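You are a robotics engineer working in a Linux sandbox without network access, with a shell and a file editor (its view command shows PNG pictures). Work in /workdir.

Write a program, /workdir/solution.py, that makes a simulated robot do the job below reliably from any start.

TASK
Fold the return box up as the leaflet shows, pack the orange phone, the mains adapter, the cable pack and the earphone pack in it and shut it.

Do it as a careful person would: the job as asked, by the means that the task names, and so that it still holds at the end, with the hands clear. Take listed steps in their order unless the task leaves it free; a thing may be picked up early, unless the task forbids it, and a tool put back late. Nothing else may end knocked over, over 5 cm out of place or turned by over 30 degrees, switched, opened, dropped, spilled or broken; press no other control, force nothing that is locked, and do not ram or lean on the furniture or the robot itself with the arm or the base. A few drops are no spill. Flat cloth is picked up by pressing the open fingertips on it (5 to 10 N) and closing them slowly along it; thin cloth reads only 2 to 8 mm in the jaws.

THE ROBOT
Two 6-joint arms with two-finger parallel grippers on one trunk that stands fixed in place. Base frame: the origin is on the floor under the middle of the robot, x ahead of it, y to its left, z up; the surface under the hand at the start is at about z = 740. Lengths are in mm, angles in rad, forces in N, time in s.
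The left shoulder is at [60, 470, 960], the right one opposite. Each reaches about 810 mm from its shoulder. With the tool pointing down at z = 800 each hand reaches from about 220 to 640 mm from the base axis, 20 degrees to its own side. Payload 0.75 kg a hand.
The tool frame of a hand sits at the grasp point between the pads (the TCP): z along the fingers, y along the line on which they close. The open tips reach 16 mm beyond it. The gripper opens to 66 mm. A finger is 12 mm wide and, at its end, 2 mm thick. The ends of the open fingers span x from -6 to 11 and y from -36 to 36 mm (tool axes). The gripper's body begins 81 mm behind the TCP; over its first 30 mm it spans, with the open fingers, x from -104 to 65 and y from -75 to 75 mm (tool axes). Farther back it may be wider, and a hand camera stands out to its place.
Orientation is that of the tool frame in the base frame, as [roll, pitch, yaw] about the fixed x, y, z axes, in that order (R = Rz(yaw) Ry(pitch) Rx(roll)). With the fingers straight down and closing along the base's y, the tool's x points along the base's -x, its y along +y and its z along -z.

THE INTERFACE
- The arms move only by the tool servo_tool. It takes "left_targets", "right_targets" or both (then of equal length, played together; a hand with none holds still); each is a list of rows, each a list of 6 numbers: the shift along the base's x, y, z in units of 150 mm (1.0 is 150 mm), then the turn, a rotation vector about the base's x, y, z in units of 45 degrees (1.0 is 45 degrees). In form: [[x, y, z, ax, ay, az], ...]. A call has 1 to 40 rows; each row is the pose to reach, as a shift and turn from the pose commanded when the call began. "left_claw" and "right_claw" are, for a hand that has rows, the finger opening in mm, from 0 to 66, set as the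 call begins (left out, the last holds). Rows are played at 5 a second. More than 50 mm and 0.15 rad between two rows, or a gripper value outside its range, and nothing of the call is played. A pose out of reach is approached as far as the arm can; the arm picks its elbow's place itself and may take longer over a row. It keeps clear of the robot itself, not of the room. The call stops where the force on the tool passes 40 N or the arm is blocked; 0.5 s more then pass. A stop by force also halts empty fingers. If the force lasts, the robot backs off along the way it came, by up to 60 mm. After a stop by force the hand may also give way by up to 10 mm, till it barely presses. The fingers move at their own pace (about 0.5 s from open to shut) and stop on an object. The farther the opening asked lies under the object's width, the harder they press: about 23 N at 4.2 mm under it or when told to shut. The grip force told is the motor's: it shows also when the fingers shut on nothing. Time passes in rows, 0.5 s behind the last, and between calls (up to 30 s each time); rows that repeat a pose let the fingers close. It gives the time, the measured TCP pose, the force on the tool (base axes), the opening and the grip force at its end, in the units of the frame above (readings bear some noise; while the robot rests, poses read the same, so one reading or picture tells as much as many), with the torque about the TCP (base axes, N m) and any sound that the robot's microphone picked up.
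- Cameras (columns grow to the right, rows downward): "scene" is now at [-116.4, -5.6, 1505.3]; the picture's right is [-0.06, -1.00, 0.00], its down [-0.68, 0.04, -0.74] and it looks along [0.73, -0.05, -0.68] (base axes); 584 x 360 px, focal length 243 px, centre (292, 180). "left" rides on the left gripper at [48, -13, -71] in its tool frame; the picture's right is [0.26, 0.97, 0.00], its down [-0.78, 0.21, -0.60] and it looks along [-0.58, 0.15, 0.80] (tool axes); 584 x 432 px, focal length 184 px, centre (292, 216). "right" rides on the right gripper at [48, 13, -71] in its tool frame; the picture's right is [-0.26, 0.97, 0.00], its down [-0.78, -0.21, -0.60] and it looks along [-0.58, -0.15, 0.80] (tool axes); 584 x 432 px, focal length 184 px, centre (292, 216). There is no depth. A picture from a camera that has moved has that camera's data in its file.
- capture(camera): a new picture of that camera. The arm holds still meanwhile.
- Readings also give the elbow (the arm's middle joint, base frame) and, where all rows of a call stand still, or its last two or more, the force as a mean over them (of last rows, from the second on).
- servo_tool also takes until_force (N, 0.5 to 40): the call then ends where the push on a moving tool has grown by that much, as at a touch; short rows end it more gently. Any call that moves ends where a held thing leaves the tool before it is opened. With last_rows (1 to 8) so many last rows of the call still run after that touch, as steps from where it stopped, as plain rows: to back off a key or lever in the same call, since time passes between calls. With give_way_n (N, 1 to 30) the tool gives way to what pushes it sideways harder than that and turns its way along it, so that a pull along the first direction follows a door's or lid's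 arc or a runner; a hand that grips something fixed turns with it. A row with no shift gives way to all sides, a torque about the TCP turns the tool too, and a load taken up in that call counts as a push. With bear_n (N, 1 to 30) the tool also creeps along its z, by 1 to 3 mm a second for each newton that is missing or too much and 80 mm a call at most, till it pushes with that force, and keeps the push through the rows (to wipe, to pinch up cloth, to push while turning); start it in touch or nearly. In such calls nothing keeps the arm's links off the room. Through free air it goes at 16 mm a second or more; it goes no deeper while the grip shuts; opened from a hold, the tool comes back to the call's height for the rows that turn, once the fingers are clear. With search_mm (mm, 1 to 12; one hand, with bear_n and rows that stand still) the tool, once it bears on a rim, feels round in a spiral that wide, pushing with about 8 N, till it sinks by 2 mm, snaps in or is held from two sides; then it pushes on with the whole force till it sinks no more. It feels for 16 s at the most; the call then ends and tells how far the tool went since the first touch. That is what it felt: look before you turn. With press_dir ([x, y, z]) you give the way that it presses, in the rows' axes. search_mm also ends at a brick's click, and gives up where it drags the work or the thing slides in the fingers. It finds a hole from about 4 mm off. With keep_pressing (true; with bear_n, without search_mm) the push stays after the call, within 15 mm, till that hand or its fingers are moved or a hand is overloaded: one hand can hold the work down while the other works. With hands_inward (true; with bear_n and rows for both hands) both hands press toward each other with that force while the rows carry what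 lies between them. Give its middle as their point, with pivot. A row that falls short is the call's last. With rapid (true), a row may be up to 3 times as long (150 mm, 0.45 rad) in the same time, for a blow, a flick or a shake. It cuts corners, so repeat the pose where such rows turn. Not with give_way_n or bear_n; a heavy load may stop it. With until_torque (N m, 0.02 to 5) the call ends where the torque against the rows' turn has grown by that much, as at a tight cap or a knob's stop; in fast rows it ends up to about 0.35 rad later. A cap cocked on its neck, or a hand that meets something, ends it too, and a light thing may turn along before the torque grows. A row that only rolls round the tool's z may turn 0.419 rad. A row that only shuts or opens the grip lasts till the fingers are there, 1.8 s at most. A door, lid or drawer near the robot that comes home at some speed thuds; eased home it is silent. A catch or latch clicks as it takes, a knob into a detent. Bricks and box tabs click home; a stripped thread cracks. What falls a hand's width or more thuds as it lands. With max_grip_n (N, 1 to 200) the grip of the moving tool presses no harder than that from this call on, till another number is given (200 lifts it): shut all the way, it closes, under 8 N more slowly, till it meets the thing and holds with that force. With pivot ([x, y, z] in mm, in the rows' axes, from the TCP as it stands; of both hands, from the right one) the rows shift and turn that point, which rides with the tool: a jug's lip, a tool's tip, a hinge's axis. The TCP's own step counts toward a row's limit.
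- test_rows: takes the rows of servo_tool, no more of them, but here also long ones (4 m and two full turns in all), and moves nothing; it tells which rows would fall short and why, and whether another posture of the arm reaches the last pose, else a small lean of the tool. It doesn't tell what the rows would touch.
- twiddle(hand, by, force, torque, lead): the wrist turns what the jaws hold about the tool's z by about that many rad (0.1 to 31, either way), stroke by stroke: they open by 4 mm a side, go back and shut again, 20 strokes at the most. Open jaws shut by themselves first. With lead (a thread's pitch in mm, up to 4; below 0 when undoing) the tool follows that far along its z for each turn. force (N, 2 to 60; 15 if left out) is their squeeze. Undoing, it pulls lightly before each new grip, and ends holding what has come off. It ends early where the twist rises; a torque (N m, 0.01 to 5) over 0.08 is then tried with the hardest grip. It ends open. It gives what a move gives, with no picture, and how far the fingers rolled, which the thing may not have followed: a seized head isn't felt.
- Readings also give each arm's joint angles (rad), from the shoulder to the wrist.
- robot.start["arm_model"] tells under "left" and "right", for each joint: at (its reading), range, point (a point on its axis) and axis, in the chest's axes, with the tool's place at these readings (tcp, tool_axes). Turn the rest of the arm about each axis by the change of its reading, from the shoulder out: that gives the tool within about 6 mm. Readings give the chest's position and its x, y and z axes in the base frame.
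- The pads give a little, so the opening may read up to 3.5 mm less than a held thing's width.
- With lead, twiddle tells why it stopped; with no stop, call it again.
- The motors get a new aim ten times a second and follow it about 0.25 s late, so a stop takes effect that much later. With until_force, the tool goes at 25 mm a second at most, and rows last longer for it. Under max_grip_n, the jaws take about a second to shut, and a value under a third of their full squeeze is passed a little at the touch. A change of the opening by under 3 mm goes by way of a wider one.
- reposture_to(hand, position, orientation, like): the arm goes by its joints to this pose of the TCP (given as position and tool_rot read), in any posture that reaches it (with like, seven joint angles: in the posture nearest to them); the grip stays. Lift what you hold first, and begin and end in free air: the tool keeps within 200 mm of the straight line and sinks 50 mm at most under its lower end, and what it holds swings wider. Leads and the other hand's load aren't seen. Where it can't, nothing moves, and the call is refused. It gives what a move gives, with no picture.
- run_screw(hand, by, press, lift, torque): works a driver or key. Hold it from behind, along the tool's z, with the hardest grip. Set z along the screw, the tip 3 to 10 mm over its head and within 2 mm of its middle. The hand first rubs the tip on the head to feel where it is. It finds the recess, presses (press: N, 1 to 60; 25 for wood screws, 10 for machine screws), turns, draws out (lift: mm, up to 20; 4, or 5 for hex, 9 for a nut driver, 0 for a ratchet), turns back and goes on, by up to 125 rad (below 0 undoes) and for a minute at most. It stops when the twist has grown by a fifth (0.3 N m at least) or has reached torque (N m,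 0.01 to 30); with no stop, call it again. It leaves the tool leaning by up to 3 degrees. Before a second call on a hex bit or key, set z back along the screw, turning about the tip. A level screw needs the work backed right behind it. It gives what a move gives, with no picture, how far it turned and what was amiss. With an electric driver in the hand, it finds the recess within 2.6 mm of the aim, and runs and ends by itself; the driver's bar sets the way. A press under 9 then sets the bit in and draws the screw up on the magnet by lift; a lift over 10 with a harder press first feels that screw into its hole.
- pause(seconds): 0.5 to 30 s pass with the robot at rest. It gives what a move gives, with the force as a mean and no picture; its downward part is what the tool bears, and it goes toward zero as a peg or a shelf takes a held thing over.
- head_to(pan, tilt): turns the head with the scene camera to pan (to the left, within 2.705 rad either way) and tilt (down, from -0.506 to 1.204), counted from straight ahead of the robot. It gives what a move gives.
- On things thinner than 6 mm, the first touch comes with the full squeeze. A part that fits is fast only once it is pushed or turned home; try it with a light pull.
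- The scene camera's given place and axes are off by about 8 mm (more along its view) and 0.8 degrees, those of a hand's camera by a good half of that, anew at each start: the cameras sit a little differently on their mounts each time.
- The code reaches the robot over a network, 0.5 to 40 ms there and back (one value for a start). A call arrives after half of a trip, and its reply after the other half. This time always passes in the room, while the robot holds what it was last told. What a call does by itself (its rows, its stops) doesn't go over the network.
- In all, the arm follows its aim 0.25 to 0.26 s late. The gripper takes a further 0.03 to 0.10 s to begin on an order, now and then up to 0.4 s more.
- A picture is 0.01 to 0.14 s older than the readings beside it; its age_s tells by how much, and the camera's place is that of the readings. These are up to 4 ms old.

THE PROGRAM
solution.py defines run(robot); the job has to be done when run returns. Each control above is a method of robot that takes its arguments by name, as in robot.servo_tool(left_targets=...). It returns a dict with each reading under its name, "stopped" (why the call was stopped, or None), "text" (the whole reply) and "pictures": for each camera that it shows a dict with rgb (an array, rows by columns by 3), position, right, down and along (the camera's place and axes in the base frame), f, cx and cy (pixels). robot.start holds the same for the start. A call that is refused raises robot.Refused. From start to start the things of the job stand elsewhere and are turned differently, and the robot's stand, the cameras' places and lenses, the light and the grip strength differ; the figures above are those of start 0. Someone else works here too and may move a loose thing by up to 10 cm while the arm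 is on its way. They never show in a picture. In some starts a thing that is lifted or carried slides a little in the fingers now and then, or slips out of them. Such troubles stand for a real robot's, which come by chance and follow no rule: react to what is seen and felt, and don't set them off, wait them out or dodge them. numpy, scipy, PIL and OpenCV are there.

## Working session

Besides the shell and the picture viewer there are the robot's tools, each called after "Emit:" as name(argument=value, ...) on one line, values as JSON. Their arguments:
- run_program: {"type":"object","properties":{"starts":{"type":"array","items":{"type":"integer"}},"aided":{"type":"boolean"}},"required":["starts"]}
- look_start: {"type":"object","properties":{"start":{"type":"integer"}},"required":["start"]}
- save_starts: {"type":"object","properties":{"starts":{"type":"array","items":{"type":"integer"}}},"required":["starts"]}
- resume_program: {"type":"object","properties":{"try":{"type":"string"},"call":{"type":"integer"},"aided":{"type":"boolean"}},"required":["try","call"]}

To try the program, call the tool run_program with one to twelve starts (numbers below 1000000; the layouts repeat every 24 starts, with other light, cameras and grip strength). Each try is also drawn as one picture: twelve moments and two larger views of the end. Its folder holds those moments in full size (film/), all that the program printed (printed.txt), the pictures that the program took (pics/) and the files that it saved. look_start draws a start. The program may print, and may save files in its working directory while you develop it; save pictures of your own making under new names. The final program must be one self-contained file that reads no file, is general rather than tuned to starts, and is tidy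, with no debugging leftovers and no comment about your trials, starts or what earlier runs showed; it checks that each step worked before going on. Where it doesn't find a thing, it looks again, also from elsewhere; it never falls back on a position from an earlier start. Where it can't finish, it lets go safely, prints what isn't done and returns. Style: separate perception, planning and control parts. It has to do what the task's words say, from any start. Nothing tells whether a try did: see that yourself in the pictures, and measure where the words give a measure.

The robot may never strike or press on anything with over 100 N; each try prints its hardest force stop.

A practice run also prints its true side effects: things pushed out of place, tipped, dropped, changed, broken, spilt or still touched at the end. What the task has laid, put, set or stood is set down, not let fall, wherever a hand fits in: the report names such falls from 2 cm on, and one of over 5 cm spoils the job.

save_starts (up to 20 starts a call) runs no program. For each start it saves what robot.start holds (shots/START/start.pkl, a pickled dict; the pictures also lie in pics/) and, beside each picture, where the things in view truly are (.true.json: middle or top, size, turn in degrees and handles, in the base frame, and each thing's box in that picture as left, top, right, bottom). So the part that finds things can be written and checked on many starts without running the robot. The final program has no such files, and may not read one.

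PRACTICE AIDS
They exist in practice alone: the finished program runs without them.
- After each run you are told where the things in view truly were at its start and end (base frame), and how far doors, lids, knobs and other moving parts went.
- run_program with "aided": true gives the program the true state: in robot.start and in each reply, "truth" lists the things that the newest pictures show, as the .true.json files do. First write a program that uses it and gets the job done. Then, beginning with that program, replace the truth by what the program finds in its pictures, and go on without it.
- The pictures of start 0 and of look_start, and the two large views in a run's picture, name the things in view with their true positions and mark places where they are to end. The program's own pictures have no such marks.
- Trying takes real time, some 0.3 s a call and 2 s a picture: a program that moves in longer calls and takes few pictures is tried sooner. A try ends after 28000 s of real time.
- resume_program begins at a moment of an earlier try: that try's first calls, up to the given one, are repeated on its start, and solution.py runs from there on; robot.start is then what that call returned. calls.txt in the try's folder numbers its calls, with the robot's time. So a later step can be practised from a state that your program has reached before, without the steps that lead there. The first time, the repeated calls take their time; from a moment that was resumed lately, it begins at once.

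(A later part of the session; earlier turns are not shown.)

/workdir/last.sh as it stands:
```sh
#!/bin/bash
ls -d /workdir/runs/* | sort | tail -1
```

Emit:
run_program(starts=[0], aided=true)

```text
start 0: the program ran to its end; ended at 30 s after 31 calls; force stops 0; side effects: rb box lid is still touched; picture: runs/010_start0/film.png
truly, at the start (base frame, mm): return box middle [408.0, 26.0, 741.0], turned 165.0 degrees; orange phone middle [404.0, 377.0, 748.0], turned 114.0 degrees; return box inside top [408.0, 24.0, 743.0], turned 165.0 degrees; mains adapter middle [635.0, 276.0, 751.0], turned 11.0 degrees; cable pack middle [383.0, -351.0, 750.0], turned -24.0 degrees; earphone pack middle [629.0, -350.0, 749.0], turned 174.0 degrees; return box right front ear middle [314.0, 154.0, 741.0], turned to -0.0 degrees (shut 90.0, open 0.0); return box right side middle [288.0, 57.0, 741.0], turned to 0.0 degrees (shut 90.0, open 0.0); return box front wall middle [433.0, 122.0, 741.0], turned to -0.0 degrees (shut 90.0, open 0.0); return box wall top middle [440.0, 149.0, 741.0], turned to -0.0 degrees (shut 90.0, open 0.0); return box inner wall middle [447.0, 175.0, 741.0], turned to -0.0 degrees (shut 90.0, open 0.0); return box lid middle [359.0, -160.0, 741.0], turned to -0.0 degrees (shut 90.0, open 0.0); return box right lid wing middle [249.0, -134.0, 741.0], turned to 0.0 degrees (shut 90.0, open 0.0); return box lid flap middle [337.0, -246.0, 741.0], turned to 0.0 degrees (shut 90.0, open 0.0); return box right back ear middle [264.0, -38.0, 741.0], turned to 0.0 degrees (shut 90.0, open 0.0); return box back wall middle [383.0, -70.0, 741.0], turned to -0.0 degrees (shut 90.0, open 0.0)
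truly, at the end (base frame, mm): return box middle [412.0, 26.0, 742.0], turned 165.0 degrees; orange phone middle [404.0, 377.0, 748.0], turned 114.0 degrees; return box inside top [412.0, 24.0, 743.0], turned 165.0 degrees; mains adapter middle [635.0, 276.0, 751.0], turned 11.0 degrees; cable pack middle [383.0, -351.0, 750.0], turned -24.0 degrees; earphone pack middle [629.0, -350.0, 749.0], turned 174.0 degrees; return box back wall middle [386.0, -70.0, 741.0], turned to -0.1 degrees (shut 90.0, open 0.0); return box lid middle [362.0, -160.0, 741.0], turned to 0.1 degrees (shut 90.0, open 0.0); return box lid flap middle [338.0, -246.0, 741.0], turned to -0.0 degrees (shut 90.0, open 0.0); return box left lid wing middle [470.0, -193.0, 742.0], turned to 0.1 degrees (shut 90.0, open 0.0); return box left back ear middle [505.0, -102.0, 742.0], turned to 0.0 degrees (shut 90.0, open 0.0); return box right lid wing middle [252.0, -133.0, 742.0], turned to 0.1 degrees (shut 90.0, open 0.0); return box right back ear middle [267.0, -36.0, 742.0], turned to -0.0 degrees (shut 90.0, open 0.0); return box left side middle [532.0, -7.0, 742.0], turned to 0.0 degrees (shut 90.0, open 0.0); return box right side middle [293.0, 58.0, 742.0], turned to 0.0 degrees (shut 90.0, open 0.0); return box front wall middle [438.0, 121.0, 742.0], turned to 0.0 degrees (shut 90.0, open 0.0)
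truly, parts that move: return box right front ear turns from 90 (shut) to 0 (open) degrees: -0 at the start, -0 to -0 on the way, -0 at the end; return box right side turns from 90 (shut) to 0 (open) degrees: 0 at the start, 0 to 0 on the way, 0 at the end; return box front wall turns from 90 (shut) to 0 (open) degrees: -0 at the start, -0 to -0 on the way, 0 at the end; return box wall top turns from 90 (shut) to 0 (open) degrees: -0 at the start, -0 to -0 on the way, -0 at the end; return box inner wall turns from 90 (shut) to 0 (open) degrees: -0 at the start, -0 to -0 on the way, -0 at the end; return box lid turns from 90 (shut) to 0 (open) degrees: -0 at the start, -0 to 0.2 on the way, 0.1 at the end; return box right lid wing turns from 90 (shut) to 0 (open) degrees: 0 at the start, 0 to 0.1 on the way, 0.1 at the end; return box lid flap turns from 90 (shut) to 0 (open) degrees: 0 at the start, 0 to 10.7 on the way, -0 at the end
```

```bash
cd /workdir; cat $(./last.sh)/out.txt
```

```text
[  4. -34.  16.]
['left', 'right']
c l err [0. 0. 0.] F [ 12.3 -12.   10.1] r err [0. 0. 0.] F [ 4.2  6.9 15.1] tip [ -0.4 309.   -2.1]  box [410, 23, 742] 165 t0 
dz -0.5100130708445931
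held l err [ 0.6 -0.4 -0.1] F [ 2.7 -3.5  9. ] r err [-0.   0.1  0.4] F [5.6 5.1 7.3] tip [ -0.4 309.2  -1.1]  box [409, 24, 742] 165 t0 
308 r err [-0.7  1.3  0.1] F [2.7 5.4 2.4] tip [ -0.4 309.2  -1.1]  box [409, 24, 742] 165 t0 
306 r err [-1.3  2.7 -0.3] F [ 2.4 11.1  9.6] tip [ -0.9 308.5  -1.5]  box [409, 24, 742] 165 t0 
304 r err [-1.8  3.6  0.1] F [ 4.2 13.5 12.5] tip [ -1.5 307.4  -1.1]  box [409, 24, 742] 165 t0 
302 r err [-2.   4.5  0.1] F [ 3.8 11.8 11.4] tip [ -1.6 306.3  -1.1]  box [409, 24, 742] 165 t0 
300 r err [-2.3  3.9  0.2] F [ 5.8 12.3 11.4] tip [ -1.9 303.8  -1. ]  box [409, 24, 742] 165 t0 
298 r err [-2.7  4.4  0.1] F [ 4.9 13.7 12.1] tip [ -2.5 302.3  -1.1]  box [409, 24, 742] 165 t0 
296 r err [-3.   6.1 -0.1] F [ 5.7 17.5 15.6] tip [ -2.5 302.1  -1.3]  box [409, 24, 742] 165 t0 
294 r err [-3.2  7.7 -0.2] F [ 6.  22.2 18.6] tip [ -2.6 301.6  -1.4]  box [410, 25, 742] 165 t0 
arc1 r err [-2.6  6.3 -1.5] F [-0.7 12.  -4.5] tip [ -2.5 300.9  -0.7]  box [410, 25, 741] 165 t0 
arc3 r err [-2.6  6.  -2.3] F [-1.6 11.2 -4.6] tip [ -2.5 300.4  -0.4]  box [411, 25, 742] 165 t0 
arc5 r err [-2.6  5.9 -3.5] F [-4.1  7.1 -8.1] tip [ -2.5 300.3  -0.4]  box [411, 25, 742] 165 t0 
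arc10 r err [-2.2  5.8 -3.3] F [ -6.9   5.6 -11.1] tip [ -1.9 299.8   2.6]  box [412, 26, 742] 165 t0 FLAP4
arc20 r err [-2.3  6.7 -4. ] F [ -6.    6.2 -11.8] tip [ -1.8 299.2   7.5]  box [412, 26, 741] 165 t0 FLAP11
arc30 r err [ 0.7  3.6 -2.8] F [ 1.7  1.9 -6.8] tip [  0.9 293.6  13.8]  box [412, 26, 742] 165 t0 
arc45 r err [-1.2  0.7 -0.4] F [ 0.7  3.1 -8. ] tip [ -1.2 285.2  23. ]  box [412, 26, 742] 165 t0 
```

```bash
cd /workdir; ls; ls runs | tail -20; cat src/kin.py; cat src/ctl.py
```

```text
boxposes.pkl
cal.pkl
cal1.py
cal2.py
dry.py
ident.py
ident2.py
ident3.py
ident4.py
last.sh
pics
runs
shots
show.py
solution.py
src
start0
v
003_start0
004_start0
004_start1
005_start0
006_start0
007_start0
008_start0
009_start0
010_start0
import numpy as np
from scipy.spatial.transform import Rotation

HANDS = ("left", "right")
UP = np.array([0.0, 0.0, 1.0])


def unit(v):
    v = np.asarray(v, float)
    return v / np.linalg.norm(v)


def skew(v):
    return np.array([[0, -v[2], v[1]], [v[2], 0, -v[0]], [-v[1], v[0], 0]], float)


def rot(vec):
    """Rotation matrix of a rotation vector."""
    angle = float(np.sqrt(vec[0] ** 2 + vec[1] ** 2 + vec[2] ** 2))
    if angle < 1e-12:
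        return np.eye(3)
    k = skew(np.asarray(vec, float) / angle)
    return np.eye(3) + np.sin(angle) * k + (1 - np.cos(angle)) * k @ k


def rotvec(matrix):
    return Rotation.from_matrix(matrix).as_rotvec()


def frame(axes=None, origin=(0, 0, 0)):
    out = np.eye(4)
    if axes is not None:
        out[:3, :3] = axes
    out[:3, 3] = origin
    return out


def inverse(pose):
    return frame(pose[:3, :3].T, -pose[:3, :3].T @ pose[:3, 3])


def apply(pose, points):
    return np.asarray(points, float) @ pose[:3, :3].T + pose[:3, 3]


def turn_about(point, vec):
    axes = rot(vec)
    return frame(axes, np.asarray(point, float) - axes @ point)


def difference(goal, pose):
    """Shift and turn (base axes) that lead from pose to goal."""
    return np.r_[goal[:3, 3] - pose[:3, 3], rotvec(goal[:3, :3] @ pose[:3, :3].T)]


def displaced(pose, step):
    return frame(rot(step[3:]) @ pose[:3, :3], pose[:3, 3] + step[:3])


def read_pose(reply, hand):
    axes = Rotation.from_euler("xyz", reply[hand + "_tool_rot"]).as_matrix()
    return frame(axes, reply[hand + "_position"])


class Chain:
    """Kinematics of one arm, built from the arm model that the robot tells."""

    def __init__(self, start, hand):
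        model = start["arm_model"][hand]
        chest = frame(np.array(start["chest axes"]).T, start["chest position"])
        self.used = [i for i, (lo, hi) in enumerate(model["range"]) if hi > lo]
        self.zero = np.array(model["at"])[self.used]
        self.limits = np.array(model["range"])[self.used]
        self.points = apply(chest, np.array(model["point"])[self.used])
        self.axes = np.array([unit(chest[:3, :3] @ model["axis"][i]) for i in self.used])
        tool = Rotation.from_matrix(np.array(model["tool_axes"]).T).as_matrix()
        self.tool = chest @ frame(tool, model["tcp"])

    def forward(self, q, links=None):
        """Tool pose and Jacobian (mm and rad for each rad of the joints)."""
        pose, points, axes = np.eye(4), [], []
        for point, axis, angle in zip(self.points, self.axes, q - self.zero):
            points.append(apply(pose, point))
            axes.append(pose[:3, :3] @ axis)
            pose = pose @ turn_about(point, axis * angle)
        pose = pose @ self.tool
        points, axes = np.array(points), np.array(axes)
        if links is not None:
            links.extend([points, axes])
        return pose, np.vstack([np.cross(axes, pose[:3, 3] - points).T, axes.T])

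    def solve(self, goal, q):
        """Joint angles for a tool pose, near q, and what is left of the error in mm."""
        q = np.array(q, float)
        scale = np.array([1, 1, 1, 200, 200, 200.0])
        for _ in range(40):
            pose, jac = self.forward(q)
            error = difference(goal, pose) * scale
            if np.linalg.norm(error) < 0.02:
                break
            jac = jac * scale[:, None]
            step = np.linalg.solve(jac.T @ jac + 20 * np.eye(6), jac.T @ error)
            step *= min(1.0, 0.4 / np.abs(step).max())
            q = np.clip(q + step, self.limits[:, 0], self.limits[:, 1])
        return q, float(np.linalg.norm(error))
from kin import *

ROW_UNITS = np.array([150.0] * 3 + [np.pi / 4] * 3)
STIFFNESS = np.array([140.0, 380.0, 320.0, 20.0, 55.0, 15.0])


class Arm:
    """One soft arm: what it reads, what it was told, and how far it trails."""

    def __init__(self, start, hand):
        self.hand = hand
        self.chain = Chain(start, hand)
        self.offsets = np.zeros(6)
        self.q = self.chain.zero.copy()
        self.read(start)
        self.slip = np.zeros(6)
        self.trail = np.r_[np.zeros(6), np.ones(6), 2.9, 1.5, 10.0, 10.0]
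        self.doubt = np.diag(np.r_[[4.0] * 3, [0.01] * 3, [0.5, 0.2, 0.3, 0.6, 0.6, 0.6], 0.8, 1.5, 15, 15] ** 2)
        self.told = self.command(self.q, self.slip)
        self.goal = self.pose()
        self.push = np.zeros(3)
        self.free = True

    def read(self, reply):
        h = self.hand
        self.q, _ = self.chain.solve(read_pose(reply, h), np.array(reply[h + "_joint angles"])[self.chain.used])
        self.opening = reply[h + "_gripper_width"]
        self.force = np.array(reply[h + "_contact_force"])

    def pose(self):
        """Best estimate of where the tool truly is."""
        return self.chain.forward(self.q + self.offsets)[0]

    def compliance(self):
        """How far the tool gives way, in mm for each newton."""
        jac = self.chain.forward(self.q)[1][:3]
        return jac @ np.diag(1e-3 / STIFFNESS) @ jac.T

    def weight_torques(self, q):
        links = []
        tool, jac = self.chain.forward(q, links)
        points, axes = links
        masses = ((0.8, (points[1] + points[2]) / 2, 1), (0.7, (points[2] + points[4]) / 2, 3),
                  (0.2, points[4], 4), (0.75, apply(tool, [-5, 0, -110]), 5))
        torques = np.zeros(6)
        for mass, centre, last in masses:
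            torques[:last + 1] -= 9.81e-3 * mass * np.cross(axes, centre - points)[:last + 1, 2]
        return torques, tool, jac

    def lead_terms(self, q, slip):
        """How the command must lead the joints at q, as a linear map of the trail figures."""
        torques, tool, jac = self.weight_torques(q)
        friction = np.array([3, 6, 3, 4, 5, 4]) + np.array([0, 2, 1.7, 0, 0, 0]) * np.abs(torques)
        joints = np.c_[np.diag(friction * slip), -np.diag(torques)[:, 1:5]] * 1e-3
        return joints, tool, jac

    def command(self, q, slip, push=np.zeros(3)):
        """The pose to tell so that the joints come to q and the tool presses with push."""
        joints, _, jac = self.lead_terms(q, slip)
        lead = joints @ self.trail[6:] + jac[:3].T @ push * 1e-3 / STIFFNESS
        return displaced(self.chain.forward(q + lead)[0], self.trail[:6])

    def learn(self, moved):
        """Refine the trail figures from a move that ended in free air."""
        joints, _, jac = self.lead_terms(self.q, self.slip)
        terms = np.c_[np.eye(6), jac @ joints]
        error = difference(self.told, self.command(self.q, self.slip))
        band = np.array([3, 16, 9, 4, 5, 4]) * 1e-3
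        loose = np.where(np.abs(moved) > 0.02, 0.15, 1.0) * band
        noise = jac @ np.diag(loose ** 2) @ jac.T + np.diag(np.r_[[0.5] * 3, [0.004] * 3] ** 2)
        self.doubt[:6, :6] += np.diag(np.r_[[0.4] * 3, [0.001] * 3] ** 2)
        gain = self.doubt @ terms.T @ np.linalg.inv(terms @ self.doubt @ terms.T + noise)
        self.trail += gain @ error
        self.doubt -= gain @ terms @ self.doubt

    def settle(self):
        """Take the place where the tool rests as its goal."""
        self.goal = frame(self.goal[:3, :3], self.pose()[:3, 3])

    def lose_track(self):
        """After a stop the commanded pose is the measured one."""
        self.slip[:] = 0
        self.told = self.chain.forward(self.q)[0]
        self.doubt[:6, :6] += np.diag(np.r_[[5.0] * 3, [0.01] * 3] ** 2)
        self.goal = self.pose()


def line(start, goal, speed=30.0):
    """Poses from start to goal, one for each row, speed in mm a row."""
    step = difference(goal, start)
    count = int(max(np.linalg.norm(step[:3]) / speed, np.linalg.norm(step[3:]) / min(0.11, speed / 100))) + 1
    return [displaced(start, step * (i + 1) / count) for i in range(count)]


class OutOfReach(Exception):
    pass


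class Arms:
    """Plays paths of true tool poses on both arms."""

    def __init__(self, robot):
        self.robot = robot
        self.arm = {h: Arm(robot.start, h) for h in HANDS}
        self.reply = robot.start

    def __getitem__(self, hand):
        return self.arm[hand]

    def follow(self, paths, claws=None, push=None, touch=(), rest=1):
        """Play the paths together. Hands in touch, or with a push, end against something."""
        push = push or {}
        count = max([len(p) for p in paths.values()] + [1]) + rest
        commands, moved = {}, {}
        for hand in paths:
            arm = self.arm[hand]
            path = list(paths[hand]) or [arm.goal]
            path += [path[-1]] * (count - len(path))
            wanted = np.array(push.get(hand, np.zeros(3)), float)
            q, slip, commands[hand] = arm.q.copy(), arm.slip.copy(), []
            if not arm.free:
                q = arm.chain.solve(arm.goal, q + arm.offsets)[0] - arm.offsets
            marks = q.copy()
            for i, pose in enumerate(path):
                solved, miss = arm.chain.solve(pose, q + arm.offsets)
                if miss > 1.0:
                    raise OutOfReach(f"{hand} hand at {pose[:3, 3].round()}")
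                change = solved - arm.offsets - q
                marks = np.where(change * slip < 0, q, marks)
                slip = np.clip(slip + change / 0.002, -1, 1)
                q = q + change
                force = arm.push + (wanted - arm.push) * min(1.0, (i + 1) / 2)
                commands[hand].append(arm.command(q, slip, force))
            moved[hand] = (q - marks, slip, path[-1], wanted)
        stopped = self.play(commands, claws or {})
        for hand, (travel, slip, goal, wanted) in moved.items():
            arm = self.arm[hand]
            if stopped:
                arm.lose_track()
                arm.push, arm.free = np.zeros(3), False
                continue
            arm.slip, arm.goal, arm.push = slip, goal, wanted
            arm.free = hand not in touch and not wanted.any()
            if arm.free:
                arm.learn(travel)
        return stopped

    def play(self, commands, claws):
        for hand in commands:
            commands[hand] = [self.arm[hand].told] + commands[hand]
        dense = {hand: [] for hand in commands}
        for i in range(1, len(next(iter(commands.values())))):
            steps = {h: difference(c[i], c[i - 1]) for h, c in commands.items()}
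            parts = int(max(max(np.linalg.norm(s[:3]) / 49, np.linalg.norm(s[3:]) / 0.147) for s in steps.values())) + 1
            for hand, step in steps.items():
                dense[hand] += [displaced(commands[hand][i - 1], step * (k + 1) / parts) for k in range(parts)]
        first = 0
        while first < len(next(iter(dense.values()))):
            call, count = {}, 40
            for hand, poses in dense.items():
                turns = [np.linalg.norm(difference(p, self.arm[hand].told)[3:]) for p in poses[first:first + 40]]
                count = min([count] + [i for i, turn in enumerate(turns) if turn > 2.6])
            for hand, poses in dense.items():
                arm, chunk = self.arm[hand], poses[first:first + count]
                call[hand + "_targets"] = [(difference(p, arm.told) / ROW_UNITS).tolist() for p in chunk]
                arm.told = chunk[-1]
                if hand in claws and first == 0:
                    call[hand + "_claw"] = float(claws[hand])
            self.reply = self.robot.servo_tool(**call)
            for arm in self.arm.values():
                arm.read(self.reply)
            if self.reply["stopped"] or "out of reach" in self.reply["text"]:
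                return self.reply["stopped"] or "out of reach"
            first += count
        return None

    def go(self, goals, speed=30.0, **options):
        return self.follow({h: line(self.arm[h].goal, g, speed) for h, g in goals.items()}, **options)

    def touch_down(self, hands, depth=25.0):
        """Lower the hands in short steps until each rests on something; tell which do."""
        first = {h: self.arm[h].goal[2, 3] for h in hands}
        steps = {h: float(np.clip(3.5 / np.linalg.inv(self.arm[h].compliance())[2, 2], 1.2, 3.0)) for h in hands}
        moving, landed, lags = list(hands), [], {h: [] for h in hands}
        while moving:
            self.follow({h: [displaced(self.arm[h].goal, np.r_[-steps[h] * UP, 0, 0, 0])] for h in moving},
                        touch=moving, rest=0)
            for hand in list(moving):
                arm = self.arm[hand]
                lags[hand].append((arm.pose()[2, 3] - arm.goal[2, 3], arm.force[2]))
                lag, force = np.array(lags[hand]).T
                if len(lag) > 2 and lag[-1] - lag[-3] > 1.4 * steps[hand] and force[-1] > 9.5:
                    landed.append(hand)
                if hand in landed or first[hand] - arm.goal[2, 3] > depth:
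                    moving.remove(hand)
        for hand in landed:
            self.arm[hand].settle()
        return landed
```

```bash
cd /workdir; cat src/dev.py; cat src/rec.py; cat src/model0.py; cat solution.py; cat dry.py; cat show.py; cat src/plot.py
```

```text
from ctl import *
from rec import Rec
import pickle
np.set_printoptions(precision=1,suppress=True,linewidth=200)
DOWN=np.diag([-1.,1,-1])
TIP=frame(None,[2,0,16])
def az(h,p): return np.arctan2(p[1]-(470 if h=='left' else -470),p[0]-60)
def tool(p,heading,tilt,roll=0,tip=(2,0,16)):
    R=rot([0,0,heading])@rot([0,-np.radians(tilt),0])@rot([0,0,np.radians(roll)])@DOWN
    return frame(R,np.array(p,float)-R@np.array(tip,float))
def wrap(main):
    def run(robot):
        robot=Rec(robot)
        try: main(robot)
        finally: robot.save()
    return run
OFF0={'left':np.radians([-0.44,0.2,-0.4,0.69,1.08,-1.54]),'right':np.radians([-0.09,0.66,-0.8,-1.08,1.4,-2.02])}
import builtins
def say(*a):
    with open('out.txt','a') as f: builtins.print(*a,file=f)
SHORT={'right front ear':'RFE','left front ear':'LFE','right back ear':'RBE','left back ear':'LBE','right side':'RS','left side':'LS','front wall':'FW','wall top':'WT','inner wall':'IW','back wall':'BW','lid':'LID','lid flap':'FLAP','right lid wing':'RW','left lid wing':'LW'}
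def truth(r): return {t['name']:t for t in r.get('truth',[])}
def angles(r): return {SHORT[n[11:]]:t['now'] for n,t in truth(r).items() if 'now' in t and n[11:] in SHORT}
def boxpose(r):
    b=truth(r)['return box']; return frame(rot([0,0,np.radians(b['yaw'])]),[*b['centre'][:2],741.5])
def state(r):
    b=truth(r).get('return box',{}); return f"box {b.get('centre')} {b.get('yaw')} t{b.get('tilt')} ".replace('.0','')+' '.join(f'{k}{v:.0f}' for k,v in sorted(angles(r).items()) if abs(v)>.5)
def wedge(p,heading,tilt,roll,w=66):
    T=tool(p,heading,tilt,roll); s=-1 if T[2,1]>0 else 1
    return tool(p,heading,tilt,roll,(4,s*(w/2+1),16))
def arc(B,piv,out,a,r): 
    a=np.radians(a); return apply(B,np.array([*piv,0])+r*(np.cos(a)*np.array([*out,0])+np.sin(a)*UP))
import pickle, numpy as np
class Rec:
    def __init__(s, robot):
        s.r=robot; s.start=robot.start; s.Refused=robot.Refused; s.log=[('start',{},s.strip(robot.start))]; s.n=0
    def strip(s,r):
        r=dict(r)
        if r.get('pictures'): r['pictures']={c:dict(p) for c,p in r['pictures'].items()}
        return r
    def __getattr__(s,name):
        f=getattr(s.r,name)
        def call(**kw):
            r=f(**kw); s.n+=1; s.log.append((name,kw,s.strip(r))); return r
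        return call
    def note(s,tag,val): s.log.append(('note',tag,val))
    def save(s): pickle.dump(s.log,open('log.pkl','wb'))
from kin import *
import cv2
def mirror(p): return [(-x,y) for x,y in p][::-1]
def sym(p): return p+mirror(p)
HALF=[(0,-176.3),(38,-176.3),(39,-179.5),(70,-179.5),(71,-176.3),(94,-176.3),(96.5,-130),(96.5,-123),(100.5,-123),(100.5,-122),(102.3,-129.7),(136.5,-129.7),(147,-109),(147,-70.75),(148.6,-70.75),(148.6,70.75),(147,70.75),(147,107.5),(136.5,126.7),(130,126.7),(123,126.7),(116,126.7),(109,126.7),(102.3,126.7),(94.5,129.5),(103,132),(111,137.5),(118,145),(124,153.5),(136,174),(136,238.5),(94.5,254),(94.5,261),(89.5,261),(78.5,301),(0,301)]
def samples(poly,step=4):
    P=[];N=[]
    poly=np.array(poly,float)
    for a,b in zip(poly,np.roll(poly,-1,0)):
        L=np.linalg.norm(b-a)
        if L<9: continue
        d=(b-a)/L
        for t in np.linspace(3,L-3,max(2,int(L/step))): P.append(a+d*t);N.append([d[1],-d[0]])
    return np.array(P),np.array(N)
def cam_pose(p): return frame(Rotation.from_matrix(np.c_[p['right'],p['down'],p['along']]).as_matrix(),p['position'])
def proj(C,p,W):
    c=apply(inverse(C),W); return np.c_[p['f']*c[:,0]/c[:,2]+p['cx']-.5,p['f']*c[:,1]/c[:,2]+p['cy']-.5],c[:,2]
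def samp(im,uv): return cv2.remap(im,uv[...,0].astype('f4'),uv[...,1].astype('f4'),cv2.INTER_LINEAR,borderMode=cv2.BORDER_REPLICATE)
CRE=[((-99,y),(99,y)) for y in(74,123,261)]+[((x,-70),(x,70)) for x in(-99,99)]+[((s*103,y),(s*146,y)) for s in(1,-1) for y in(70.75,-70.75)]+[((x,130),(x,244)) for x in(-94.5,94.5)]+[((-33,-74),(33,-74))]
def fit(p,B,C=None,ranges=(25,16,10,6,4,3,3),verbose=False,fitf=False):
    p=dict(p)
    C0=cam_pose(p); C=C0.copy() if C is None else C
    rgb=p['rgb'].astype('f4'); card=rgb[...,0]-rgb[...,2]; lum=rgb.mean(2)
    dark=cv2.dilate((cv2.GaussianBlur(lum,(0,0),1)<62).astype('u1'),np.ones((5,5),'u1')).astype('f4')
    P,N=samples(sym(HALF)); CP=np.concatenate([np.linspace(a,b,int(np.hypot(*np.subtract(a,b))/5))[1:-1] for a,b in CRE]); CN=np.concatenate([[unit([b[1]-a[1],a[0]-b[0]])]*(int(np.hypot(*np.subtract(a,b))/5)-2) for a,b in CRE])
    ne=len(P); P=np.r_[P,CP]; N=np.r_[N,CN]; iscre=np.arange(len(P))>=ne
    for r in ranges:
        eye=apply(inverse(B),C[:3,3])
        z=np.where((((eye[:2]-P)*N).sum(1)>0)&~iscre,0,3.)
        W=apply(B,np.c_[P,z]); Tn=np.c_[-N[:,1],N[:,0],0*z]@B[:3,:3].T; Nn=np.c_[N,0*z]@B[:3,:3].T
        uv,d=proj(C,p,W); t=proj(C,p,W+Tn)[0]-uv; n=np.c_[t[:,1],-t[:,0]]; n/=np.linalg.norm(n,axis=1)[:,None]
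        n*=np.sign(((proj(C,p,W+Nn)[0]-uv)*n).sum(1))[:,None]
        ok=(d>20)&(uv>4).all(1)&(uv[:,0]<lum.shape[1]-5)&(uv[:,1]<lum.shape[0]-5)
        s=np.arange(-r-2,r+2.01,.5); G=uv[:,None]+s[None,:,None]*n[:,None]
        pr=samp(card,G); g=pr[:,:-4]-pr[:,4:]
        pl=samp(cv2.GaussianBlur(lum,(0,0),.8),G); gl=(np.roll(pl,6,1)+np.roll(pl,-6,1)-2*pl)[:,2:-2]*3; gl[:,:4]=0; gl[:,-4:]=0
        g=np.where(iscre[:,None],gl if r<=6 else 0*gl,g)
        g=g*(samp(dark,G)[:,2:-2]<.1)
        k=np.clip(g.argmax(1),1,g.shape[1]-2); i=np.arange(len(k)); a,b,c=g[i,k-1],g[i,k],g[i,k+1]
        off=s[k+2]+.5*np.clip(.5*(a-c)/np.minimum(a-2*b+c,-1e-6),-1,1)
        ok&=(b>np.where(iscre,14,22))&(a>0)&(c>0)
        if ok.sum()<15: return None,0,9,p
        T=(uv+off[:,None]*n)[ok]; nn=n[ok]; Wk=W[ok]
        for it in range(4):
            def res(x):
                q=dict(p); q['f']=p['f']+x[6]*fitf
                return ((proj(displaced(C,x[:6]),q,Wk)[0]-T)*nn).sum(1)
            e=res(np.zeros(7)); h=np.array([.1]*3+[1e-4]*3+[.1]); J=np.array([(res(np.eye(7)[j]*h[j])-e)/h[j] for j in range(7)]).T
            w=1/(1+(e/max(.6,r/5))**2)
            Pr=np.diag(1/np.array([15]*3+[.06]*3+[5])**2)
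            x=np.linalg.solve(J.T@(J*w[:,None])+Pr,-J.T@(w*e)-Pr@np.r_[difference(C,C0),0]); C=displaced(C,x[:6]); p['f']+=x[6]*fitf
    p['cov']=np.linalg.inv(J.T@(J*w[:,None])+Pr)
    return C,int((abs(e)<1).sum()),float(np.median(abs(e))),p
import sys; sys.path.insert(0,'/workdir/src')
from dev import *
@wrap
def run(robot):
    A=Arms(robot)
    for h in HANDS: A[h].offsets=OFF0[h]; A[h].goal=A[h].pose()
    B=frame(rot([0,0,np.radians(165.3)]),[408,26,741.5])
    def rep(t,*hs):
        say(t,*[f"{h[0]} err {B[:3,:3].T@difference(A[h].pose(),A[h].goal)[:3]} F {B[:3,:3].T@A[h].force}" for h in hs],'tip',apply(inverse(B)@A['right'].pose(),tip)-UP*dz,(A.reply['stopped'] or '')[:30],state(A.reply))
    P=lambda x,y,z=0:apply(B,[x,y,z])
    hd=np.radians(75.3)
    H=lambda z:tool(P(-20,150,z),-1.1,40)
    dz=0
    W=lambda p:wedge(p+UP*dz,hd,50,-90)
    tip=apply(inverse(W(np.zeros(3))),[0,0,0]); say(tip)
    A.go({'left':H(80),'right':W(P(0,309,80))})
    A.go({'left':H(24),'right':W(P(0,309,20))},speed=12)
    A.go({'left':H(12),'right':W(P(0,309,6))},speed=6)
    say(A.touch_down(HANDS)); rep('c',*HANDS)
    dz=A['right'].pose()[2,3]-W(P(0,315,-1.5))[2,3]; say('dz',dz)
    A.follow({'left':[],'right':[]},push={'left':-10*UP},touch=['right']); rep('held',*HANDS)
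    robot.capture(camera='right')
    for y in (308,306,304,302,300,298,296,294):
        A.go({'right':W(P(0,y,-1.2))},speed=3,touch=['right']); rep(y,'right')
    robot.capture(camera='right')
    for a in (1,3,5,10,20,30,45):
        A.go({'right':W(arc(B,(0,261),(0,1),a,33))},speed=3,touch=['right']); rep(f'arc{a}','right')
    robot.capture(camera='right')
    if angles(A.reply).get('FLAP',0)<5: return
    for top in (45,70,90,110,130,150):
        A.follow({'right':[W(arc(B,(0,261),(0,1),a,29)) for a in np.arange(20,top+1,5)]},touch=['right'],rest=3); rep(f'top{top}','right')
        A.follow({'right':[W(arc(B,(0,261),(0,1),a,29)) for a in np.arange(top,9,-5)]},touch=['right']); rep(f'back','right')
        say(state(robot.pause(seconds=5)))
    robot.capture(camera='right');robot.capture(camera='scene')
    say(state(robot.pause(seconds=30)));say(state(robot.pause(seconds=30)))
import sys,pickle,runpy,os,json; sys.path.insert(0,'/workdir/src')
from kin import *; import ctl
np.set_printoptions(precision=2,suppress=True,linewidth=200)
class Fake:
    class Refused(Exception): pass
    def __init__(s,start):
        s.start=start; s.r=dict(start); s.arm={h:ctl.Arm(start,h) for h in HANDS}; s.n=0
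        s.cmd={h:s.arm[h].told for h in HANDS}; s.q={h:s.arm[h].q for h in HANDS}; s.lo={h:[] for h in HANDS}
    def servo_tool(s,**k):
        s.n+=1; r=dict(s.r); r['stopped']=None
        for h in HANDS:
            if h+'_targets' not in k: continue
            c0=s.cmd[h]; a=s.arm[h]; rows=k[h+'_targets']; assert 1<=len(rows)<=40
            for row in rows:
                s.cmd[h]=displaced(c0,np.array(row)*ctl.ROW_UNITS); s.q[h],_=a.chain.solve(s.cmd[h],s.q[h]); s.lo[h].append(s.q[h])
            q=s.q[h]+a.weight_torques(s.q[h])[0]*np.array([0,2.9,1.5,10,10,0])*1e-3
            P=a.chain.forward(q)[0]; r[h+'_position']=list(P[:3,3]); r[h+'_tool_rot']=list(Rotation.from_matrix(P[:3,:3]).as_euler('xyz')); r[h+'_joint angles']=list(np.insert(q,2,0))
            if h+'_claw' in k: r[h+'_gripper_width']=k[h+'_claw']
        s.r=r; return r
    def capture(s,camera): return s.r
    def pause(s,seconds): return s.r
    def head_to(s,**k): return s.r
if __name__=='__main__':
    n=sys.argv[1]; st=pickle.load(open(f'/workdir/shots/{n}/start.pkl','rb')) if n.isdigit() else pickle.load(open(n,'rb'))[0][2]
    if n.isdigit(): st['truth']=json.load(open(f'/workdir/shots/{n}/pics/000_scene.true.json'))['things']
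    os.makedirs('/tmp/dry',exist_ok=True); os.chdir('/tmp/dry'); open('out.txt','w'); f=Fake(st)
    try: runpy.run_path('/workdir/solution.py')['run'](f)
    finally:
        for h in HANDS:
            if f.lo[h]: Q=np.array(f.lo[h]); print(h,'min',Q.min(0),'max',Q.max(0),'last',Q[-1],'minabs q4',np.abs(Q[:,4]).min().round(2))
        print(f.n,'calls')
import sys,pickle,os,glob; sys.path.insert(0,'/workdir/src')
from plot import *
# show.py run cols scale idx...   (scene pictures are cropped and doubled)
if os.path.exists('/workdir/v/a.png'): os.remove('/workdir/v/a.png')
run=sorted(glob.glob('/workdir/runs/*'))[-1] if sys.argv[1]=='-' else glob.glob('/workdir/runs/'+sys.argv[1]+'*')[0]
log=pickle.load(open(run+'/log.pkl','rb')); caps=[(a['camera'],r['pictures'][a['camera']]['rgb'][...,::-1]) for n,a,r in log if n=='capture']
sc=float(sys.argv[3]); ims=[]
for i in ([int(x) for x in sys.argv[4:]] or range(len(caps))):
    c,im=caps[i]
    if c=='scene': im=cv2.resize(im[100:316,150:442],(584,432),interpolation=cv2.INTER_CUBIC)
    im=(255*(im/255.)**0.8).astype('uint8')
    im=cv2.resize(im,None,fx=sc,fy=sc,interpolation=cv2.INTER_AREA if sc<1 else cv2.INTER_CUBIC); cv2.putText(im,f'{i} {c}',(5,18),0,.6,(0,255,255),2); ims.append(im)
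grid(ims,int(sys.argv[2]))
import cv2, numpy as np
COL=[(200,60,0),(0,0,220),(0,150,0),(150,0,150),(0,140,200),(120,120,0),(80,80,80),(200,0,200)]
def panel(series,title='',w=420,h=200,dots=False):
    im=np.full((h,w,3),255,np.uint8)
    S=[(np.arange(len(s)),np.array(s,float)) if not isinstance(s,tuple) else (np.array(s[0],float),np.array(s[1],float)) for s in series]
    xs=np.concatenate([s[0] for s in S]); ys=np.concatenate([s[1] for s in S])
    x0,x1,y0,y1=np.nanmin(xs),np.nanmax(xs)+1e-9,np.nanmin(ys),np.nanmax(ys)+1e-9
    X=lambda x:int(40+(x-x0)/(x1-x0)*(w-50)); Y=lambda y:int(h-16-(y-y0)/(y1-y0)*(h-32))
    if y0<0<y1: cv2.line(im,(40,Y(0)),(w,Y(0)),(190,190,190),1)
    if x0<0<x1: cv2.line(im,(X(0),0),(X(0),h),(190,190,190),1)
    for (x,y),c in zip(S,COL*3):
        P=[(X(a),Y(b)) for a,b in zip(x,y) if np.isfinite(b)]
        if not dots: cv2.polylines(im,[np.array(P)],False,c,1,cv2.LINE_AA)
        for p in P: cv2.circle(im,p,2 if dots else 1,c,-1)
    t=lambda s,p:cv2.putText(im,s,p,0,0.38,(0,0,0),1,cv2.LINE_AA)
    t(title,(60,11)); t(f'{y1:.3g}',(0,20)); t(f'{y0:.3g}',(0,h-16)); t(f'{x0:.3g}',(40,h-2)); t(f'{x1:.3g}',(w-40,h-2))
    return im
def grid(ims,cols,name='/workdir/v/a.png'):
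    h=max(i.shape[0] for i in ims); w=max(i.shape[1] for i in ims)
    ims=[cv2.copyMakeBorder(i,0,h-i.shape[0],0,w-i.shape[1],cv2.BORDER_CONSTANT) for i in ims]
    while len(ims)%cols: ims.append(np.zeros_like(ims[0]))
    cv2.imwrite(name,np.vstack([np.hstack(ims[i:i+cols]) for i in range(0,len(ims),cols)]))
```

View /workdir/start0/pics/000_scene.png

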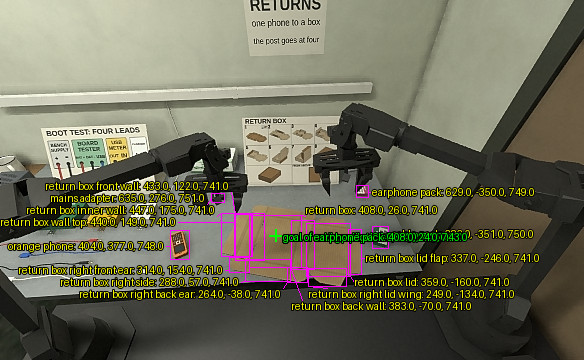

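```bash
cd /workdir; cat runs/010_start0/out.txt; ls runs/010_start0 runs/010_start0/film; ls v; cat shots/0/pics/000_scene.true.json | head -c 5000
```

```text
[  4. -34.  16.]
['left', 'right']
c l err [0. 0. 0.] F [ 12.3 -12.   10.1] r err [0. 0. 0.] F [ 4.2  6.9 15.1] tip [ -0.4 309.   -2.1]  box [410, 23, 742] 165 t0 
dz -0.5100130708445931
held l err [ 0.6 -0.4 -0.1] F [ 2.7 -3.5  9. ] r err [-0.   0.1  0.4] F [5.6 5.1 7.3] tip [ -0.4 309.2  -1.1]  box [409, 24, 742] 165 t0 
308 r err [-0.7  1.3  0.1] F [2.7 5.4 2.4] tip [ -0.4 309.2  -1.1]  box [409, 24, 742] 165 t0 
306 r err [-1.3  2.7 -0.3] F [ 2.4 11.1  9.6] tip [ -0.9 308.5  -1.5]  box [409, 24, 742] 165 t0 
304 r err [-1.8  3.6  0.1] F [ 4.2 13.5 12.5] tip [ -1.5 307.4  -1.1]  box [409, 24, 742] 165 t0 
302 r err [-2.   4.5  0.1] F [ 3.8 11.8 11.4] tip [ -1.6 306.3  -1.1]  box [409, 24, 742] 165 t0 
300 r err [-2.3  3.9  0.2] F [ 5.8 12.3 11.4] tip [ -1.9 303.8  -1. ]  box [409, 24, 742] 165 t0 
298 r err [-2.7  4.4  0.1] F [ 4.9 13.7 12.1] tip [ -2.5 302.3  -1.1]  box [409, 24, 742] 165 t0 
296 r err [-3.   6.1 -0.1] F [ 5.7 17.5 15.6] tip [ -2.5 302.1  -1.3]  box [409, 24, 742] 165 t0 
294 r err [-3.2  7.7 -0.2] F [ 6.  22.2 18.6] tip [ -2.6 301.6  -1.4]  box [410, 25, 742] 165 t0 
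arc1 r err [-2.6  6.3 -1.5] F [-0.7 12.  -4.5] tip [ -2.5 300.9  -0.7]  box [410, 25, 741] 165 t0 
arc3 r err [-2.6  6.  -2.3] F [-1.6 11.2 -4.6] tip [ -2.5 300.4  -0.4]  box [411, 25, 742] 165 t0 
arc5 r err [-2.6  5.9 -3.5] F [-4.1  7.1 -8.1] tip [ -2.5 300.3  -0.4]  box [411, 25, 742] 165 t0 
arc10 r err [-2.2  5.8 -3.3] F [ -6.9   5.6 -11.1] tip [ -1.9 299.8   2.6]  box [412, 26, 742] 165 t0 FLAP4
arc20 r err [-2.3  6.7 -4. ] F [ -6.    6.2 -11.8] tip [ -1.8 299.2   7.5]  box [412, 26, 741] 165 t0 FLAP11
arc30 r err [ 0.7  3.6 -2.8] F [ 1.7  1.9 -6.8] tip [  0.9 293.6  13.8]  box [412, 26, 742] 165 t0 
arc45 r err [-1.2  0.7 -0.4] F [ 0.7  3.1 -8. ] tip [ -1.2 285.2  23. ]  box [412, 26, 742] 165 t0 
runs/010_start0:
calls.txt
film
film.png
log.pkl
out.txt
pics
printed.txt
solution.py

runs/010_start0/film:
00_0s.png
01_5s.png
02_5s.png
03_10s.png
04_10s.png
05_16s.png
06_16s.png
07_22s.png
08_22s.png
09_27s.png
10_27s.png
11_30s.png
a.png
all0.png
all1.png
b.png
half.npy
left.png
right.png
scene.png
{"time_s": 0.0, "things": [{"name": "return box", "centre": [408.0, 26.0, 741.0], "size": [198.0, 148.0, 3.0], "yaw": 165.0, "tilt": 0, "foot_top_z": [740.0, 743.0], "box": [249, 215, 301, 267]}, {"name": "orange phone", "centre": [404.0, 377.0, 748.0], "size": [46.0, 108.0, 16.0], "yaw": 114.0, "tilt": 0, "foot_top_z": [740.0, 756.0], "box": [170, 230, 189, 259]}, {"name": "return box inside", "top": [408.0, 24.0, 743.0], "size": [171.0, 111.0], "yaw": 165.0}, {"name": "mains adapter", "centre": [635.0, 276.0, 751.0], "size": [38.0, 50.0, 22.0], "yaw": 11.0, "tilt": 0, "foot_top_z": [740.0, 762.0], "box": [211, 193, 224, 202]}, {"name": "cable pack", "centre": [383.0, -351.0, 750.0], "size": [70.0, 46.0, 20.0], "yaw": -24.0, "tilt": 0, "foot_top_z": [740.0, 760.0], "box":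 [372, 226, 388, 248]}, {"name": "earphone pack", "centre": [629.0, -350.0, 749.0], "size": [62.0, 44.0, 19.0], "yaw": 174.0, "tilt": 0, "foot_top_z": [740.0, 759.0], "box": [356, 185, 368, 197]}, {"name": "return box right front ear", "centre": [314.0, 154.0, 741.0], "handles": [[324.0, 175.0, 741.0]], "moves": "turns", "axis": [0.97, -0.25, 0.0], "pivot": [306.0, 126.0, 741.0], "now": -0.0, "shut_open": [90.0, 0.0], "box": [229, 257, 249, 272]}, {"name": "return box right side", "centre": [288.0, 57.0, 741.0], "moves": "turns", "axis": [0.25, 0.97, 0.0], "pivot": [312.0, 51.0, 741.0], "now": 0.0, "shut_open": [90.0, 0.0], "box": [245, 259, 290, 281]}, {"name": "return box front wall", "centre": [433.0, 122.0, 741.0], "moves": "turns", "axis": [0.97, -0.25, 0.0], "pivot": [427.0, 98.0, 741.0], "now": -0.0, "shut_open": [90.0, 0.0], "box": [235, 213, 264, 260]}, {"name": "return box wall top", "centre": [440.0, 149.0, 741.0], "moves": "turns", "axis": [0.97, -0.25, 0.0], "pivot": [439.0, 145.0, 741.0], "now": -0.0, "shut_open": [90.0, 0.0], "box": [234, 214, 252, 256]}, {"name": "return box inner wall", "centre": [447.0, 175.0, 741.0], "handles": [[451.0, 191.0, 741.0]], "moves": "turns", "axis": [0.97, -0.25, 0.0], "pivot": [441.0, 152.0, 741.0], "now": -0.0, "shut_open": [90.0, 0.0], "box": [221, 213, 251, 256]}, {"name": "return box lid", "centre": [359.0, -160.0, 741.0], "moves": "turns", "axis": [-0.97, 0.25, 0.0], "pivot": [377.0, -93.0, 741.0], "now": -0.0, "shut_open": [90.0, 0.0], "box": [306, 223, 350, 276]}, {"name": "return box right lid wing", "centre": [249.0, -134.0, 741.0], "handles": [[232.0, -142.0, 741.0]], "moves": "turns", "axis": [0.25, 0.97, 0.0], "pivot": [268.0, -136.0, 741.0], "now": 0.0, "shut_open": [90.0, 0.0], "box": [308, 268, 346, 286]}, {"name":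 "return box lid flap", "centre": [337.0, -246.0, 741.0], "handles": [[333.0, -258.0, 741.0]], "moves": "turns", "axis": [-0.97, 0.25, 0.0], "pivot": [342.0, -227.0, 741.0], "now": 0.0, "shut_open": [90.0, 0.0], "box": [348, 229, 361, 274]}, {"name": "return box right back ear", "centre": [264.0, -38.0, 741.0], "handles": [[263.0, -59.0, 741.0]], "moves": "turns", "axis": [-0.97, 0.25, 0.0], "pivot": [270.0, -11.0, 741.0], "now": 0.0, "shut_open": [90.0, 0.0], "box": [287, 267, 307, 282]}, {"name": "return box back wall", "centre": [383.0, -70.0, 741.0], "moves": "turns", "axis": [-0.97, 0.25, 0.0], "pivot": [389.0, -46.0, 741.0], "now": -0.0, "shut_open": [90.0, 0.0], "box": [291, 220, 314, 269]}]}
```

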